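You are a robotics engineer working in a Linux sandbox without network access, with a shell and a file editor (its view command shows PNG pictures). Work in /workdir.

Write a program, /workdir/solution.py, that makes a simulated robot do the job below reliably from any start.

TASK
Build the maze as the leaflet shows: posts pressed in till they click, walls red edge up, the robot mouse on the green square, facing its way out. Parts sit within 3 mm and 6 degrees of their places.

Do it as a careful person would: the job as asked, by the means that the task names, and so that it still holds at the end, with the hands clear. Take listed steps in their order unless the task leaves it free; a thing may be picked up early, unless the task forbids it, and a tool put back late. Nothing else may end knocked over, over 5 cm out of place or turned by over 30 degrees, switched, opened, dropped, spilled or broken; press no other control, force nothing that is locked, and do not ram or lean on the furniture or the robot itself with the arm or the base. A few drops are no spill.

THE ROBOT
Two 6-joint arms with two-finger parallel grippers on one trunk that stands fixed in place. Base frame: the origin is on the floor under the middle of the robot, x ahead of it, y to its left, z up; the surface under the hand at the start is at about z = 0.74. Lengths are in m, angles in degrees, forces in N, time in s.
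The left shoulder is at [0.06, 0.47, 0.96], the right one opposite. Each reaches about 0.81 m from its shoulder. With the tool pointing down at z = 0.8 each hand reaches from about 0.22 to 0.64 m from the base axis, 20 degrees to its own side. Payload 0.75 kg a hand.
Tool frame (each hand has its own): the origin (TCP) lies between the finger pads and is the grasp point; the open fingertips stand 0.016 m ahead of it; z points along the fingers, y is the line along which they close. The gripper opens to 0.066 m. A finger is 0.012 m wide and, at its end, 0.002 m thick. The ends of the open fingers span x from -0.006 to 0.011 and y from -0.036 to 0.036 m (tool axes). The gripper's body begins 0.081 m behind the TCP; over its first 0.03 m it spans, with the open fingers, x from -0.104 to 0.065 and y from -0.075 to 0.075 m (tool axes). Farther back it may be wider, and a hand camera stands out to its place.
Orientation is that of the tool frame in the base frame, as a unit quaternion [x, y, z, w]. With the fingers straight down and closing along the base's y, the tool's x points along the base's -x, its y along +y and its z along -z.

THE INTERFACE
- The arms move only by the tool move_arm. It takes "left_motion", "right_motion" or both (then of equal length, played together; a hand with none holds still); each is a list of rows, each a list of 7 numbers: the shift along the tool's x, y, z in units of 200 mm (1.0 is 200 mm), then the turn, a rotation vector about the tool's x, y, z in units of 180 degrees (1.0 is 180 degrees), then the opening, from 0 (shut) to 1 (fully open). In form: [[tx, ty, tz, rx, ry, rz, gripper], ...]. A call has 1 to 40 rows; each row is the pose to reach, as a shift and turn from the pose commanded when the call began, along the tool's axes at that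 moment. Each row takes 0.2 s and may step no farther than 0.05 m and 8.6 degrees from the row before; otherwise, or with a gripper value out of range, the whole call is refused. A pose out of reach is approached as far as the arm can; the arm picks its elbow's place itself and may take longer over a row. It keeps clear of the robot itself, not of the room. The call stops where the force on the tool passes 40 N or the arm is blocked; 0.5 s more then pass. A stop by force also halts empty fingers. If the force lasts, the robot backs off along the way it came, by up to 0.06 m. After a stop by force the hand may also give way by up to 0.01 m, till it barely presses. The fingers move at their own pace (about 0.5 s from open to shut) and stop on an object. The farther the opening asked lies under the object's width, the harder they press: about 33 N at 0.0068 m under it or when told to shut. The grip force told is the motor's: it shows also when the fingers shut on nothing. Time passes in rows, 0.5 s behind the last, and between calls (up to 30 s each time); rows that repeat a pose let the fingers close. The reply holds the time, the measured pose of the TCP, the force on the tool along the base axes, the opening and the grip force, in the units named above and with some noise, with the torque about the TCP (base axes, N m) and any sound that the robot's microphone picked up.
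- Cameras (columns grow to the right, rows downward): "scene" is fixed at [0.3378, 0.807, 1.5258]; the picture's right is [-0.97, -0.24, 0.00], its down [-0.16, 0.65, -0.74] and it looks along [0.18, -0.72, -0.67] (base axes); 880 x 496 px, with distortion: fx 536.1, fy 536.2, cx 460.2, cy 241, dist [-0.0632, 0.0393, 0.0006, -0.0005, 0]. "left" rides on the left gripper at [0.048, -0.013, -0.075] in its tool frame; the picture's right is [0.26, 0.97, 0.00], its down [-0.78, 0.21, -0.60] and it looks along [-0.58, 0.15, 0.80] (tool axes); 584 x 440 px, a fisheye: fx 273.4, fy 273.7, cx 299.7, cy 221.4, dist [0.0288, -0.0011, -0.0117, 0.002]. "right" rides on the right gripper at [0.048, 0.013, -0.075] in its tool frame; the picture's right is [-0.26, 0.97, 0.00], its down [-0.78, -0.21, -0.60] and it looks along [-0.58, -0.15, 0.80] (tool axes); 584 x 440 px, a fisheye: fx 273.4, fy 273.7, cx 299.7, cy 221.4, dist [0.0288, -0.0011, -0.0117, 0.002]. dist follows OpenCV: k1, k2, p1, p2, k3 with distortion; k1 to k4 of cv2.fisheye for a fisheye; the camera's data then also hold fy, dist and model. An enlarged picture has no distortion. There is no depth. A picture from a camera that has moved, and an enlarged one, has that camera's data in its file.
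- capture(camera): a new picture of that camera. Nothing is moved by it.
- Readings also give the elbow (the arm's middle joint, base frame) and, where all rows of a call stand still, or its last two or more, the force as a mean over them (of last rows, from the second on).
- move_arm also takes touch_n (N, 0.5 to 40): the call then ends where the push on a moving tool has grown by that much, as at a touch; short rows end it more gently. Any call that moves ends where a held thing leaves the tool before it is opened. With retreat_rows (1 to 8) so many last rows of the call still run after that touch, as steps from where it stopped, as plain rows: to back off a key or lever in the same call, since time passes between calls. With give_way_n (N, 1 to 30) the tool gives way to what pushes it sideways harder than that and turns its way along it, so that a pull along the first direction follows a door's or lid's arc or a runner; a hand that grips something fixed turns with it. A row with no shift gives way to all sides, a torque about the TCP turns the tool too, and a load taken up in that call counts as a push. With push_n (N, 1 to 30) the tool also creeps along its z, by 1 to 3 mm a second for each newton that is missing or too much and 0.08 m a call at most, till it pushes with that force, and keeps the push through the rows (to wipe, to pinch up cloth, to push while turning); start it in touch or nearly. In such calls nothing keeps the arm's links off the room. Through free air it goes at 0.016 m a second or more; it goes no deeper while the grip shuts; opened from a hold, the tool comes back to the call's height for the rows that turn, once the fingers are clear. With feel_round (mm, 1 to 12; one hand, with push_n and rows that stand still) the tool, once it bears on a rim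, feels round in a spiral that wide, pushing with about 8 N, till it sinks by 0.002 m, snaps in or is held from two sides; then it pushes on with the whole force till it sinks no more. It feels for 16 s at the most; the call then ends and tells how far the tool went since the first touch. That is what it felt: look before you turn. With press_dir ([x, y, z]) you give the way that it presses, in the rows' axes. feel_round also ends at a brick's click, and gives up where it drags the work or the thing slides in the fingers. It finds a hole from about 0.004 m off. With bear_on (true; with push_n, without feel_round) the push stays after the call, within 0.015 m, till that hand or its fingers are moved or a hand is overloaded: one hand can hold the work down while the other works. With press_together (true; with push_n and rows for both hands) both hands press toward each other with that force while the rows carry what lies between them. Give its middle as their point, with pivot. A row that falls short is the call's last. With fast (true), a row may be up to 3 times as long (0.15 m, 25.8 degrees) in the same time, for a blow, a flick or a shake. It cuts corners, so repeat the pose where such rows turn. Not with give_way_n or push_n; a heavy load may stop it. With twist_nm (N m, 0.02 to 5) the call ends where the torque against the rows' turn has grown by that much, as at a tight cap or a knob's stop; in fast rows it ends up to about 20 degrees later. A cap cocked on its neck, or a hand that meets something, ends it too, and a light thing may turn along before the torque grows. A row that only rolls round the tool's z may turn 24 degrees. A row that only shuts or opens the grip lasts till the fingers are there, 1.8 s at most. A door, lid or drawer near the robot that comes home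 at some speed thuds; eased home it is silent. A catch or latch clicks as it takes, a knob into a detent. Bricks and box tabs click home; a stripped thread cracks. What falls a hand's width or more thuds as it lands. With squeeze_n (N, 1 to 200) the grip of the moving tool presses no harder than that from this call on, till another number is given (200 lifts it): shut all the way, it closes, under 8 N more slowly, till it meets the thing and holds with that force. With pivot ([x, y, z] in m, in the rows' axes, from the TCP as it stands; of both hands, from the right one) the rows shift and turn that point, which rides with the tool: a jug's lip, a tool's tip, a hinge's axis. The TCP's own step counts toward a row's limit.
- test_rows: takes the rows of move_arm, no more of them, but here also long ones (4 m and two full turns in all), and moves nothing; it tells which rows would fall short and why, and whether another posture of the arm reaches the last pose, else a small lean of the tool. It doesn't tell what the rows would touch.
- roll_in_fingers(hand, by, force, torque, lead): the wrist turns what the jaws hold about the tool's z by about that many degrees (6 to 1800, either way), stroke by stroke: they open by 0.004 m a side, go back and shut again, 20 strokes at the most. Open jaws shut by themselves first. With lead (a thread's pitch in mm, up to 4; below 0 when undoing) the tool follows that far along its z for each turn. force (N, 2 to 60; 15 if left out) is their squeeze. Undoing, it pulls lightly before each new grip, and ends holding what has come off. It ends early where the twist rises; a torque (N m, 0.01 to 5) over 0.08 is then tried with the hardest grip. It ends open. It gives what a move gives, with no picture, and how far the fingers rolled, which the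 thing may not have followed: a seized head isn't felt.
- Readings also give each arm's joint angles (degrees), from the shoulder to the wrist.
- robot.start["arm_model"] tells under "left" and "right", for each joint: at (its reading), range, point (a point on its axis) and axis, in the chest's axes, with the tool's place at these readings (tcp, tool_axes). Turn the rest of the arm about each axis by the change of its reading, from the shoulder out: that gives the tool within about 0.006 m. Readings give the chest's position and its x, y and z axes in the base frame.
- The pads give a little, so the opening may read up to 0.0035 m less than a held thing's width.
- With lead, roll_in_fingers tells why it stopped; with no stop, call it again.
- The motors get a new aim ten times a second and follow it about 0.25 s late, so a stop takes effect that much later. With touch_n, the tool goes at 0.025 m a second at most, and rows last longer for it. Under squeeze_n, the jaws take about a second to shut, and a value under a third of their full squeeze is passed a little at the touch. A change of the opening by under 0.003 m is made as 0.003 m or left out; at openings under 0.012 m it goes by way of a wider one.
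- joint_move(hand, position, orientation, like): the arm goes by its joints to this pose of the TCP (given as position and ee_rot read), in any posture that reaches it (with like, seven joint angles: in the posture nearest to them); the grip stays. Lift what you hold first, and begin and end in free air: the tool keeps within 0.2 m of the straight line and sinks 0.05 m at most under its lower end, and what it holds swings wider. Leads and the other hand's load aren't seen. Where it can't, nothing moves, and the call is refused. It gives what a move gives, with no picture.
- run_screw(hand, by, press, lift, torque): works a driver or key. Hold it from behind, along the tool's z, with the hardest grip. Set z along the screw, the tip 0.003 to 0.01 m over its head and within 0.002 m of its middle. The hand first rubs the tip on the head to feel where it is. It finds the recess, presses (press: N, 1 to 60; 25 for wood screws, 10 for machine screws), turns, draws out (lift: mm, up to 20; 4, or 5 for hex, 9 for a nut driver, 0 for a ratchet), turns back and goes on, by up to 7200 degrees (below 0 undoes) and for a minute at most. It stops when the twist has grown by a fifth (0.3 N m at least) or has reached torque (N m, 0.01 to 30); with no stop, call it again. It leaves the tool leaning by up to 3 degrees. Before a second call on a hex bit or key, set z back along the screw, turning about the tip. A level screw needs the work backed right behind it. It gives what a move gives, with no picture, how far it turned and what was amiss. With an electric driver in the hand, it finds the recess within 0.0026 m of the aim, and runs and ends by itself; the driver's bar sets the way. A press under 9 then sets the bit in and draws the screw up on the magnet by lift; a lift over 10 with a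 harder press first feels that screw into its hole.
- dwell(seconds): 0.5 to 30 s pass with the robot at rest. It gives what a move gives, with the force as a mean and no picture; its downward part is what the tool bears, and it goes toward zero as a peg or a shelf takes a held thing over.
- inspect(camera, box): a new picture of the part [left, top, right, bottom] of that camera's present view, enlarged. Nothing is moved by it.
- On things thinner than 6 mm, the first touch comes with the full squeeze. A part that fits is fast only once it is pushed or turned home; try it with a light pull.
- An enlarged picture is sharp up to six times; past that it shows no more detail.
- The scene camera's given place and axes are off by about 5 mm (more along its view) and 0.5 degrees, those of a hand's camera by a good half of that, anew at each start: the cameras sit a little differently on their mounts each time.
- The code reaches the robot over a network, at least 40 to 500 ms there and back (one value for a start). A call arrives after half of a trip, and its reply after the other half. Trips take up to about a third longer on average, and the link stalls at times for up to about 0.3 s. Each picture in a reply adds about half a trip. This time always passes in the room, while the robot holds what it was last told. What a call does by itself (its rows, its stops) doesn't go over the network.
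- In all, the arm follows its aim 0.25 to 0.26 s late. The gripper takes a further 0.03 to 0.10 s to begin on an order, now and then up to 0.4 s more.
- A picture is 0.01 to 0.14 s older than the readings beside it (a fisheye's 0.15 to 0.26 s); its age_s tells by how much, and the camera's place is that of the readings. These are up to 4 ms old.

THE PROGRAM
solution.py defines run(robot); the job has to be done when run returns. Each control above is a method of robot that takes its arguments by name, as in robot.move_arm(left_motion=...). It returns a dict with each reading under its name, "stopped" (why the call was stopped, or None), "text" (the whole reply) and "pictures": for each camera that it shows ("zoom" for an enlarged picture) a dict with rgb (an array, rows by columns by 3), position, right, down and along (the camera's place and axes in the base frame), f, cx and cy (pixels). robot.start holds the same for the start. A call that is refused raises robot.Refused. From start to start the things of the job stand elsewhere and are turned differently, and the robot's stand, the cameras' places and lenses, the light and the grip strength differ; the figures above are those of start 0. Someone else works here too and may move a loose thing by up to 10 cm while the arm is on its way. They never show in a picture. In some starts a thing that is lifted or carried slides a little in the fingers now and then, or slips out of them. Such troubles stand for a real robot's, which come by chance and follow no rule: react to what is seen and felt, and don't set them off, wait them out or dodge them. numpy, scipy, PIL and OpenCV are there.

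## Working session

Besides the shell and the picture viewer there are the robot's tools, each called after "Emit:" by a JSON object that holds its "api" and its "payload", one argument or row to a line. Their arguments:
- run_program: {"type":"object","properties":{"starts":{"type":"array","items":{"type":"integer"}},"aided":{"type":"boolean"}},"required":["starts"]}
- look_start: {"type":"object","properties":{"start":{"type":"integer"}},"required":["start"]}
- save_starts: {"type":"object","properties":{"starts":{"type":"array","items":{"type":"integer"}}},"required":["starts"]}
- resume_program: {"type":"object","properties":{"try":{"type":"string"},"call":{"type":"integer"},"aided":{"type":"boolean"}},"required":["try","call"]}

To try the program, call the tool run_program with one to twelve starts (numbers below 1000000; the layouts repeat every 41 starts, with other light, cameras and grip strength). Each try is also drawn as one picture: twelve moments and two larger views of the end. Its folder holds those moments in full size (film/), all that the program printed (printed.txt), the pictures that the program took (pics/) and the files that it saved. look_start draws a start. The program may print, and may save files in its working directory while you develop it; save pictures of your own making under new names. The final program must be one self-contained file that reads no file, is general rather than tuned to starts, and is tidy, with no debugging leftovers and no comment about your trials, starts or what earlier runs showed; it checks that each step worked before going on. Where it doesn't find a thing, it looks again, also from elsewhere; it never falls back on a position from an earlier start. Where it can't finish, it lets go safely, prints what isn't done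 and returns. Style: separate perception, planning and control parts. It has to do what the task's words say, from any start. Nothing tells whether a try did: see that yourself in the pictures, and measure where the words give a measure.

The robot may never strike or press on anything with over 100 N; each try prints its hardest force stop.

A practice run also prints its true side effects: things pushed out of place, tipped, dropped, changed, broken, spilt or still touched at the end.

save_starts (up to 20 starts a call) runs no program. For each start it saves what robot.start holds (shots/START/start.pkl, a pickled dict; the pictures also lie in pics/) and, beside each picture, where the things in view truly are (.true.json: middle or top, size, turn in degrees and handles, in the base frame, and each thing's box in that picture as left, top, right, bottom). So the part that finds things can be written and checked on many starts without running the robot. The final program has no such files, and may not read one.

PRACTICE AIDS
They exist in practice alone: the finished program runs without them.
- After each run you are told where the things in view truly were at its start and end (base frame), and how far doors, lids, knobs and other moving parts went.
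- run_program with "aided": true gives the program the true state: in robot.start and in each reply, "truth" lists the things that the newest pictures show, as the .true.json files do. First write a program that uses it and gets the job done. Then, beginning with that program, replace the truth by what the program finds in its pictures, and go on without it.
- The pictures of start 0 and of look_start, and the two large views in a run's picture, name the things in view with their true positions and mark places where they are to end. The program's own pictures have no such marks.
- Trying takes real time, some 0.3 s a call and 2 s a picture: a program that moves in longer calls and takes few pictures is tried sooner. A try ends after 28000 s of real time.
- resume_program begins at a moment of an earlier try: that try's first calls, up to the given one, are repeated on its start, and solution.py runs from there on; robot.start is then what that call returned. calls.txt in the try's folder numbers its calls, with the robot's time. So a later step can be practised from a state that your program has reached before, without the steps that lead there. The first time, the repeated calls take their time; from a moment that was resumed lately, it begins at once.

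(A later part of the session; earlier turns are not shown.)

```bash
cd /workdir && cat dev/e1.py dev/e2.py dev/e3.py dev/a2.py dev/a3.py; for r in 009 010 011 012 013 014 015 016 017; do echo "== $r"; tail -c 1500 runs/${r}_start0/solution.py | head -30; done | head -300
```

```text
WIDE=(150,30,450,330)
def calibrate(h):
    rng=np.random.default_rng(0)
    view=h.picture();h.model.restart(np.eye(4));view.pose=view.told
    best=None
    for B in guess_board(view,0.74):
        for k in range(4):
            view.pose=inv(B)@view.told
            if k: view.pose=nudged(view.pose,np.r_[rng.normal(size=3)*0.006,rng.normal(size=3)*0.02])
            f=register([view],RIM_SOLIDS,0.03,0.1,(16,16,10,6,3))
            trace('guess',log6(B),f.agree,f.seen)
            if best is None or f.agree>best.agree: best=f
    base=best.pose@inv(view.told);base=upright(base[:3,3],yaw_of(base))
    base[:3,3]+=best.pose[:3,3]-(base@view.told)[:3,3]
    h.model.restart(base);h.model.add(h.q,best)
    s=h.side
    for p,hd,ln in[((-.12,.12,.16),-40,10),((-.1,.1,.13),-5,20),((-.08,.1,.13),-80,25),((-.08,.05,.12),-85,50),((-.04,.04,.12),-40,50),((-.04,.1,.12),0,45),((-.12,.1,.11),-20,-10),((-.06,.14,.12),-110,10),((-.1,.05,.11),-45,25)]:
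        q,gap=h.solve(tool_pose(np.array(p)*[1,s,1],s*hd*DEG,ln*DEG))
        h.travel([q],rest=3)
        v=h.picture();p0=v.pose
        f=register([v],RIM_SOLIDS,0.02,0.1,(16,10,6,3));z=h.picture(WIDE);v.pose=z.pose=f.pose
        f=register([v,z],RIM_SOLIDS,0.02,0.1,(4,3))
        h.model.add(h.q,f)
        trace('cal',gap[:3]/MM,f.agree,f.seen,gap6(f.pose,p0)[:3]/MM,gap6(f.pose,p0)[3:]/DEG,h.model.local/DEG,(q-h.q)/DEG)
    m=h.model;trace('calib',m.offsets/DEG,m.values[6:9]/MM,m.values[9:12]/DEG,log6(inv(m.base))[:3]/MM,log6(inv(m.base))[3:]/DEG)
def home(h): return tool_pose((0.36,0.27*h.side,0.99),-35*DEG*h.side,10*DEG)
def run(robot):
    L,R=Hand(robot,'left'),Hand(robot,'right')
    for h in(R,L): h.jump(home(h))
    for h in(L,R):
        q0=h.q.copy()
        h.jump(tool_pose((0.42,0.14*h.side,0.97),-35*DEG*h.side,5*DEG));h.play([h.aim],rest=2)
        calibrate(h)
        for p,hd,ln in[((-.045,.09,.09),-45,20),((.045,0,.09),-45,45),((.045,.0,.085),-45,45),((.047,.002,.085),-45,45),((0.045,0.07,.09),-90,58)]:
            T=tool_pose(np.array(p)*[1,h.side,1],h.side*hd*DEG,ln*DEG);q,gap=h.solve(T);trace('goal',q/DEG,gap[:3]/MM,gap[3:]/DEG)
            if np.linalg.norm(gap6(T,h.tool)[:3])>0.01: h.travel([q])
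            h.settle(h.model.tool(q),0.25*MM,10);trace('leads',h.leads[0]/DEG,h.leads[1]/DEG)
        h.travel([q0])
def home(h): return tool_pose((0.36,0.27*h.side,0.99),-35*DEG*h.side,10*DEG)
def run(robot):
    L,R=Hand(robot,'left'),Hand(robot,'right')
    for h in(R,L): h.jump(home(h))
    h=L;h.model.restart(pose((-0.565,0,-0.752)))
    pt=np.array([0,0,0.02])
    for p,hd,ln in[((-.045,.09,.08),-45,5),((.045,0,.08),-45,42),((-.045,.0,.08),-45,25),((.045,.09,.08),-45,25),((-.045,.135,.08),-90,25),((-.09,.09,.08),0,5),((.045,0,.08),-45,42),((-.045,.09,.08),-45,5)]:
        T=tool_pose(np.array(p)*[1,h.side,1],h.side*hd*DEG,ln*DEG);q,gap=h.solve(T);trace('goal',q/DEG,gap[:3]/MM,gap[3:]/DEG)
        T=h.model.tool(q);goal=apply(T,pt)
        h.travel([h.solve(raised(T,0.05),q)[0],h.solve(raised(T,0.015),q)[0]])
        for z in(15,11,8,5,2.5,2.5,-1,-4):
            if z<15: h.steer(pt,goal+z*MM*EZ)
            trace(z,(apply(h.tool,pt)-goal-z*MM*EZ)/MM,gap6(T,h.tool)[3:]/DEG,'state',(h.aim-h.q-h.friction.sag)/Friction.DRAG,h.torques)
        trace('fr',h.friction.sag/DEG)
WIDE=(150,30,450,330)
def calibrate(h):
    rng=np.random.default_rng(0)
    view=h.picture();h.model.restart(np.eye(4));view.pose=view.told
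    best=None
    for B in guess_board(view,0.74):
        for k in range(4):
            view.pose=inv(B)@view.told
            if k: view.pose=nudged(view.pose,np.r_[rng.normal(size=3)*0.006,rng.normal(size=3)*0.02])
            f=register([view],RIM_SOLIDS,0.03,0.1,(16,16,10,6,3))
            trace('guess',log6(B),f.agree,f.seen)
            if best is None or f.agree>best.agree: best=f
    base=best.pose@inv(view.told);base=upright(base[:3,3],yaw_of(base))
    base[:3,3]+=best.pose[:3,3]-(base@view.told)[:3,3]
    h.model.restart(base);h.model.add(h.q,best)
    s=h.side
    for p,hd,ln in[((-.12,.12,.16),-40,10),((-.1,.1,.13),-5,20),((-.08,.1,.13),-80,25),((-.08,.05,.12),-85,50),((-.04,.04,.12),-40,50),((-.04,.1,.12),0,45),((-.12,.1,.11),-20,-10),((-.06,.14,.12),-110,10),((-.1,.05,.11),-45,25)]:
        q,gap=h.solve(tool_pose(np.array(p)*[1,s,1],s*hd*DEG,ln*DEG))
        h.travel([q],rest=3)
        v=h.picture();p0=v.pose
        f=register([v],RIM_SOLIDS,0.02,0.1,(16,10,6,3));z=h.picture(WIDE);v.pose=z.pose=f.pose
        f=register([v,z],RIM_SOLIDS,0.02,0.1,(4,3))
        h.model.add(h.q,f)
        trace('cal',gap[:3]/MM,f.agree,f.seen,gap6(f.pose,p0)[:3]/MM,gap6(f.pose,p0)[3:]/DEG,h.model.local/DEG,(q-h.q)/DEG)
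    m=h.model;trace('calib',m.offsets/DEG,m.values[6:9]/MM,m.values[9:12]/DEG,log6(inv(m.base))[:3]/MM,log6(inv(m.base))[3:]/DEG)
def home(h): return tool_pose((0.36,0.27*h.side,0.99),-35*DEG*h.side,10*DEG)
def run(robot):
    L,R=Hand(robot,'left'),Hand(robot,'right')
    for h in(R,L): h.jump(home(h))
    for h in(L,R):
        q0=h.q.copy()
        h.jump(tool_pose((0.42,0.14*h.side,0.97),-35*DEG*h.side,5*DEG));h.play([h.aim],rest=2)
        calibrate(h)
        h.travel([q0],rest=2)
    stash('cal0',(L,R),robot.start['truth'])
import sys;sys.path.insert(0,'/workdir/dev')
from maze import *
L=loadlog(sys.argv[1])
rec=[x[2] for x in L if x[0]=='keep'][0]
q0=rec[0][2];T0=rec[0][3]
rad=np.array([np.cos(38*DEG),-np.sin(38*DEG),0]);lat=np.cross(EZ,rad);B=np.array([rad,lat,EZ])
for tag,t,q,T,f,m in rec: print(tag[:2],t,(q-q0)/DEG,(B@f).round(1),round((B@f)[0]+32*(q-q0)[2]/DEG,1))
import sys;sys.path.insert(0,'/workdir/dev')
from maze import *
L=loadlog(sys.argv[1]);st=L[0][2];ch=Chain(st['arm_model']['left'],pose(st['chest position']))
cmd=None;qp=None
for n,kw,r in L[1:]:
    if n=='joint_move' and kw['hand']=='left': cmd=pose(kw['position'],Rotation.from_quat(kw['orientation']).as_matrix())
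    elif n=='move_arm': cmd=cmd@exp6(np.array(kw['left_motion'][-1][:6])*np.repeat([.2,np.pi],3))
    else: continue
    T=pose(r['left_position'],Rotation.from_quat(r['left_ee_rot']).as_matrix());q=ch.angles(T,np.radians(r['left_joint angles'])[JOINTS],0.06*DEG)
    a=q.copy()
    for _ in range(5):
        F,J=ch.forward(a);a+=np.linalg.solve(J,gap6(cmd,F))
    J=ch.forward(q)[1];G=np.linalg.inv(J.T)
    tau=-np.linalg.solve(G[:3,:3],r['left_force'])
    if qp is not None: print(len(kw['left_motion']),'q',(q/DEG)[1:3].round(),'dq',((q-qp)/DEG)[[0,1,2,4]],'lead',((a-q)/DEG)[[0,1,2,4]],'tau',tau,'M',np.array(r['left_wrist_torque'])@J[3:,3:])
    qp=q
== 009
,((-.04,.1,.12),0,45),((-.12,.1,.11),-20,-10),((-.06,.14,.12),-110,10),((-.1,.05,.11),-45,25)]:
        q,gap=h.solve(tool_pose(np.array(p)*[1,s,1],s*hd*DEG,ln*DEG))
        h.travel([q],rest=3)
        v=h.picture();p0=v.pose
        f=register([v],RIM_SOLIDS,0.02,0.1,(16,10,6,3));z=h.picture(WIDE);v.pose=z.pose=f.pose
        f=register([v,z],RIM_SOLIDS,0.02,0.1,(4,3))
        h.model.add(h.q,f)
        trace('cal',gap[:3]/MM,f.agree,f.seen,gap6(f.pose,p0)[:3]/MM,gap6(f.pose,p0)[3:]/DEG,h.model.local/DEG,(q-h.q)/DEG)
    m=h.model;trace('calib',m.offsets/DEG,m.values[6:9]/MM,m.values[9:12]/DEG,log6(inv(m.base))[:3]/MM,log6(inv(m.base))[3:]/DEG)
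def home(h): return tool_pose((0.36,0.27*h.side,0.99),-35*DEG*h.side,10*DEG)
def run(robot):
    L,R=Hand(robot,'left'),Hand(robot,'right')
    for h in(R,L): h.jump(home(h))
    for h in(L,R):
        q0=h.q.copy()
        h.jump(tool_pose((0.42,0.14*h.side,0.97),-35*DEG*h.side,5*DEG));h.play([h.aim],rest=2)
        calibrate(h)
        for p,hd,ln in[((-.045,.09,.09),-45,20),((.045,0,.09),-45,45),((.045,.0,.085),-45,45),((.047,.002,.085),-45,45),((0.045,0.07,.09),-90,58)]:
            T=tool_pose(np.array(p)*[1,h.side,1],h.side*hd*DEG,ln*DEG);q,gap=h.solve(T);trace('goal',q/DEG,gap[:3]/MM,gap[3:]/DEG)
            if np.linalg.norm(gap6(T,h.tool)[:3])>0.01: h.travel([q])
            h.settle(h.model.tool(q),0.25*MM,10);trace('leads',h.leads[0]/DEG,h.leads[1]/DEG)
        h.travel([q0])

_run=run
def run(robot):
    _run(Log(robot))
== 010
split('_')[0])) if not f.split('/')[-1].startswith('000_')]
def loadview(d,n,T=None,blinds=()):
    import json
    f=picfiles(d)[n];p=json.load(open(f[:-4]+'.json'));p['rgb']=cv2.imread(f)[:,:,::-1].copy();p['n']=n;v=View(p)
    if T is not None: v.pose=T
    v.blinds=list(blinds)
    return v

def run(robot):
    h=Hand(robot,'left')
    T0=tool_pose((0.56,0.08,0.92),-40*DEG,30*DEG)
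    h.jump(T0)
    rec=[]
    def go(tag,aim,n=1,rest=0):
        a0=h.aim.copy();t=time.time()
        rows=[]
        for k in range(n):
            T=h.chain.forward(a0+(aim-a0)*(k+1)/n)[0]
            rows.append(np.r_[log6(inv(h.command)@T)/np.repeat([0.2,np.pi],3),1.0].tolist())
        r=h.robot.move_arm(left_motion=rows+rows[-1:]*rest);h.read(r);h.command,h.aim=T,aim.copy()
        rec.append((tag,r['clock'],h.aim.copy(),h.q.copy(),np.array(r['left_joint angles'])[JOINTS],h.told.copy(),h.force,time.time()-t))
    for k in range(4): go('rest',h.aim)
    for j,st in((0,0.06),(4,0.1),(1,0.2),(2,0.2)):
        for s,n in((1,10),(-1,20),(1,12)):
            for k in range(n): go(f'j{j}',h.aim+np.eye(6)[j]*s*st*DEG)
    for pace in(0.3,0.6,1.2,2.5):
        J=h.chain.forward(h.aim)[1];d=np.linalg.solve(J,[0,0,1e-3,0,0,0])
        go('up',h.aim+d*45,15)
        J=h.chain.forward(h.aim)[1];d=np.linalg.solve(J,[0,0,1e-3,0,0,0])
        go('band',h.aim-d*15,10)
== 011
ne,blinds=()):
    import json
    f=picfiles(d)[n];p=json.load(open(f[:-4]+'.json'));p['rgb']=cv2.imread(f)[:,:,::-1].copy();p['n']=n;v=View(p)
    if T is not None: v.pose=T
    v.blinds=list(blinds)
    return v

def run(robot):
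    h=Hand(robot,'left')
    T0=tool_pose((0.56,0.08,0.92),-40*DEG,30*DEG)
    h.jump(T0)
    rec=[]
    def note(tag,r):
        h.read(r);rec.append((tag,r['clock'],h.q.copy(),h.told.copy(),np.array(r.get('left_mean force',r['left_force'])),np.array(r['left_wrist_torque'])))
    def go(tag,rows,**kw):
        note(tag,robot.move_arm(left_motion=[list(np.array(x)/np.repeat([0.2,np.pi],3))+[1.0] for x in rows],**kw))
    for k in range(3): go('rest',[np.zeros(6)])
    for st in(0.001,0.02,0.1,0.3,1.0):
        for k in range(10): go(f'y{st}',[np.r_[0,(-1)**k*st*MM,0,0,0,0]])
    for st in(0.01,0.1,1.0):
        for k in range(8): go(f'rz{st}',[np.r_[0,0,0,0,0,(-1)**k*st*DEG]])
    for k in range(8): go('y1+rest',[np.r_[0,(-1)**k*MM,0,0,0,0]]*4)
    for k in range(8): go('y1ease',[np.r_[0,(-1)**k*MM*s,0,0,0,0] for s in(0.8,0.95,0.99,1)])
    for k in range(8): go('y1touch',[np.r_[0,(-1)**k*MM,0,0,0,0]],touch_n=30)
    for k in range(8): go('y1fast',[np.r_[0,(-1)**k*MM,0,0,0,0]],fast=True)
    for k in range(10):
        T=T0@pose((0,(k%2)*MM,0))
        note('joint',robot.joint_move(hand='left',position=T[:3,3].tolist(),orientation=Rotation.from_matrix(T[:3,:3]).as_quat().tolist()))
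    keep('rec',rec)

== 012
) if not f.split('/')[-1].startswith('000_')]
def loadview(d,n,T=None,blinds=()):
    import json
    f=picfiles(d)[n];p=json.load(open(f[:-4]+'.json'));p['rgb']=cv2.imread(f)[:,:,::-1].copy();p['n']=n;v=View(p)
    if T is not None: v.pose=T
    v.blinds=list(blinds)
    return v

def run(robot):
    h=Hand(robot,'left')
    T0=tool_pose((0.56,0.08,0.92),-40*DEG,30*DEG)
    h.jump(T0)
    rec=[]
    def go(tag,aim,n=1,rest=0):
        a0=h.aim.copy();t=time.time()
        rows=[]
        for k in range(n):
            T=h.chain.forward(a0+(aim-a0)*(k+1)/n)[0]
            rows.append(np.r_[log6(inv(h.command)@T)/np.repeat([0.2,np.pi],3),1.0].tolist())
        r=h.robot.move_arm(left_motion=rows+rows[-1:]*rest,fast=True);h.read(r);h.command,h.aim=T,aim.copy()
        rec.append((tag,r['clock'],h.aim.copy(),h.q.copy(),np.array(r['left_joint angles'])[JOINTS],h.told.copy(),h.force,time.time()-t))
    for k in range(2): go('rest',h.aim)
    for j,st in((0,0.1),(3,0.2),(4,0.15),(5,0.2),(1,0.3),(2,0.3)):
        for s,n in((1,6),(-1,12),(1,6)):
            for k in range(n): go(f'j{j}',h.aim+np.eye(6)[j]*s*st*DEG)
    for pace in(1,2.5,5):
        J=h.chain.forward(h.aim)[1];d=np.linalg.solve(J,[0,0,1e-3,0,0,0])
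        go('up',h.aim+d*55,3)
        J=h.chain.forward(h.aim)[1];d=np.linalg.solve(J,[0,0,1e-3,0,0,0])
        go('band',h.aim-d*25,3)
== 013
.glob(d+'/pics/*.png'),key=lambda f:int(f.split('/')[-1].split('_')[0])) if not f.split('/')[-1].startswith('000_')]
def loadview(d,n,T=None,blinds=()):
    import json
    f=picfiles(d)[n];p=json.load(open(f[:-4]+'.json'));p['rgb']=cv2.imread(f)[:,:,::-1].copy();p['n']=n;v=View(p)
    if T is not None: v.pose=T
    v.blinds=list(blinds)
    return v

def run(robot):
    h=Hand(robot,'left')
    T0=tool_pose((0.56,0.08,0.92),-40*DEG,30*DEG)
    h.jump(T0)
    rec=[]
    def go(tag,aim,n=1,rest=0):
        t=time.time()
        T=h.chain.forward(aim)[0]
        r=robot.joint_move(hand='left',position=T[:3,3].tolist(),orientation=Rotation.from_matrix(T[:3,:3]).as_quat().tolist(),like=np.insert(aim/DEG,2,0).tolist())
        h.read(r);h.command,h.aim=T,aim.copy()
        rec.append((tag,r['clock'],h.aim.copy(),h.q.copy(),np.array(r['left_joint angles'])[JOINTS],h.told.copy(),h.force,time.time()-t))
    for k in range(2): go('rest',h.aim)
    for j,st in((0,0.1),(3,0.2),(4,0.15),(5,0.2),(1,0.3),(2,0.3)):
        for s,n in((1,6),(-1,12),(1,6)):
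            for k in range(n): go(f'j{j}',h.aim+np.eye(6)[j]*s*st*DEG)
    for pace in(1,2.5):
        J=h.chain.forward(h.aim)[1];d=np.linalg.solve(J,[0,0,1e-3,0,0,0])
        go('up',h.aim+d*55,3)
        J=h.chain.forward(h.aim)[1];d=np.linalg.solve(J,[0,0,1e-3,0,0,0])
        go('band',h.aim-d*25,3)
        for k in range(6): go(f'p{pace}',h.aim-d*5,int(round(5/pace)))
    keep('rec',rec)
== 014
):
            r=getattr(s.r,name)(**kw);_S['n']+=1;s.put(name,kw,r);return r
        return f
def loadlog(d):
    out=[]
    with open(d+'/log.pkl','rb') as f:
        while True:
            try: out.append(pickle.load(f))
            except EOFError: return out
def picfiles(d):
    import glob
    return [None]+[f for f in sorted(glob.glob(d+'/pics/*.png'),key=lambda f:int(f.split('/')[-1].split('_')[0])) if not f.split('/')[-1].startswith('000_')]
def loadview(d,n,T=None,blinds=()):
    import json
    f=picfiles(d)[n];p=json.load(open(f[:-4]+'.json'));p['rgb']=cv2.imread(f)[:,:,::-1].copy();p['n']=n;v=View(p)
    if T is not None: v.pose=T
    v.blinds=list(blinds)
    return v

def run(robot):
    h=Hand(robot,'left')
    T0=tool_pose((0.56,0.08,0.92),-40*DEG,30*DEG)
    h.jump(T0);robot.dwell(seconds=25)
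    rec=[]
    rad=np.array([np.cos(38*DEG),-np.sin(38*DEG),0]);lat=np.cross(EZ,rad)
    def go(tag,s,x):
        T=nudged(T0,x*s)
        row=np.r_[log6(inv(h.command)@T)/np.repeat([0.2,np.pi],3),1.0].tolist()
        r=robot.move_arm(left_motion=[row]*3);h.read(r);h.command=T
        rec.append((tag,s,h.q.copy(),h.told.copy(),np.array(r['left_mean force']),np.array(r['left_wrist_torque'])))
== 015
):
    out=[]
    with open(d+'/log.pkl','rb') as f:
        while True:
            try: out.append(pickle.load(f))
            except EOFError: return out
def picfiles(d):
    import glob
    return [None]+[f for f in sorted(glob.glob(d+'/pics/*.png'),key=lambda f:int(f.split('/')[-1].split('_')[0])) if not f.split('/')[-1].startswith('000_')]
def loadview(d,n,T=None,blinds=()):
    import json
    f=picfiles(d)[n];p=json.load(open(f[:-4]+'.json'));p['rgb']=cv2.imread(f)[:,:,::-1].copy();p['n']=n;v=View(p)
    if T is not None: v.pose=T
    v.blinds=list(blinds)
    return v

def run(robot):
    h=Hand(robot,'left')
    T0=tool_pose((0.56,0.08,0.92),-40*DEG,30*DEG)
    h.jump(T0);robot.dwell(seconds=25)
    rec=[]
    rad=np.array([np.cos(38*DEG),-np.sin(38*DEG),0]);lat=np.cross(EZ,rad)
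    def go(tag,s,x,**kw):
        T=nudged(T0,x*s)
        row=np.r_[log6(inv(h.command)@T)/np.repeat([0.2,np.pi],3),1.0].tolist()
        r=robot.move_arm(left_motion=[row]*3,**kw);h.read(r);h.command=T
        rec.append((tag,s,h.q.copy(),h.told.copy(),np.array(r.get('left_mean force',r['left_force'])),np.array(r['left_wrist_torque'])))
    for tag,x in(('pitch',np.r_[0,0,0,lat*0.1*DEG]),('roll',np.r_[0,0,0,T0[:3,2]*0.1*DEG])):
        for s in list(range(0,11))+list(range(9,-6,-1))+list(range(-4,1)): go(tag,s,x,give_way_n=30)
    keep('rec',rec)
== 016
with open(d+'/log.pkl','rb') as f:
        while True:
            try: out.append(pickle.load(f))
            except EOFError: return out
def picfiles(d):
    import glob
    return [None]+[f for f in sorted(glob.glob(d+'/pics/*.png'),key=lambda f:int(f.split('/')[-1].split('_')[0])) if not f.split('/')[-1].startswith('000_')]
def loadview(d,n,T=None,blinds=()):
    import json
    f=picfiles(d)[n];p=json.load(open(f[:-4]+'.json'));p['rgb']=cv2.imread(f)[:,:,::-1].copy();p['n']=n;v=View(p)
    if T is not None: v.pose=T
    v.blinds=list(blinds)
    return v

def run(robot):
    h=Hand(robot,'left')
    T0=tool_pose((0.56,0.08,0.92),-40*DEG,30*DEG)
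    h.jump(T0);robot.dwell(seconds=25)
    rec=[]
    rad=np.array([np.cos(38*DEG),-np.sin(38*DEG),0]);lat=np.cross(EZ,rad)
    def go(tag,s,x,rolls,**kw):
        T=nudged(T0,x*s)
        rows=[np.r_[log6(inv(h.command)@T@pose(rotation=rot(a*DEG*EZ)))/np.repeat([0.2,np.pi],3),1.0].tolist() for a in rolls]
        r=robot.move_arm(left_motion=rows,**kw);h.read(r);h.command=T@pose(rotation=rot(rolls[-1]*DEG*EZ))
        rec.append((tag,s,h.q.copy(),h.told.copy(),np.array(r.get('left_mean force',r['left_force'])),np.array(r['left_wrist_torque'])))
    x=np.r_[0,0,0,lat*0.1*DEG]
    for s in range(12): go('00',0,x,[0.6,0,0,0])
    for s in range(12): go('22',0,x,[2,0,0,0])
    for s in list(range(0,11))+list(range(9,-6,-1))+list(range(-4,1)): go('pi',s,x,[0.8,0,0,0])
    keep('rec',rec)
== 017
          except EOFError: return out
def picfiles(d):
    import glob
    return [None]+[f for f in sorted(glob.glob(d+'/pics/*.png'),key=lambda f:int(f.split('/')[-1].split('_')[0])) if not f.split('/')[-1].startswith('000_')]
def loadview(d,n,T=None,blinds=()):
    import json
    f=picfiles(d)[n];p=json.load(open(f[:-4]+'.json'));p['rgb']=cv2.imread(f)[:,:,::-1].copy();p['n']=n;v=View(p)
    if T is not None: v.pose=T
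    v.blinds=list(blinds)
    return v

def home(h): return tool_pose((0.36,0.27*h.side,0.99),-35*DEG*h.side,10*DEG)
def run(robot):
    L,R=Hand(robot,'left'),Hand(robot,'right')
    for h in(R,L): h.jump(home(h))
    h=L;h.model.restart(pose((-0.565,0,-0.752)))
    pt=np.array([0,0,0.02])
    for p,hd,ln in[((-.045,.09,.08),-45,5),((.045,0,.08),-45,42),((-.045,.0,.08),-45,25),((.045,.09,.08),-45,25),((-.045,.135,.08),-90,25),((-.09,.09,.08),0,5),((.045,0,.08),-45,42),((-.045,.09,.08),-45,5)]:
        T=tool_pose(np.array(p)*[1,h.side,1],h.side*hd*DEG,ln*DEG);q,gap=h.solve(T);trace('goal',q/DEG,gap[:3]/MM,gap[3:]/DEG)
        T=h.model.tool(q);goal=apply(T,pt)
        h.travel([h.solve(raised(T,0.05),q)[0],h.solve(raised(T,0.015),q)[0]])
        for z in(15,11,8,5,2.5,2.5,-1,-4):
            if z<15: h.steer(pt,goal+z*MM*EZ)
            trace(z,(apply(h.tool,pt)-goal-z*MM*EZ)/MM,gap6(T,h.tool)[3:]/DEG,'state',(h.aim-h.q-h.friction.sag)/h.friction.drag)
        trace('fr',h.friction.sag/DEG,h.friction.drag/DEG)

_run=run
def run(robot):
    _run(Log(robot))
```

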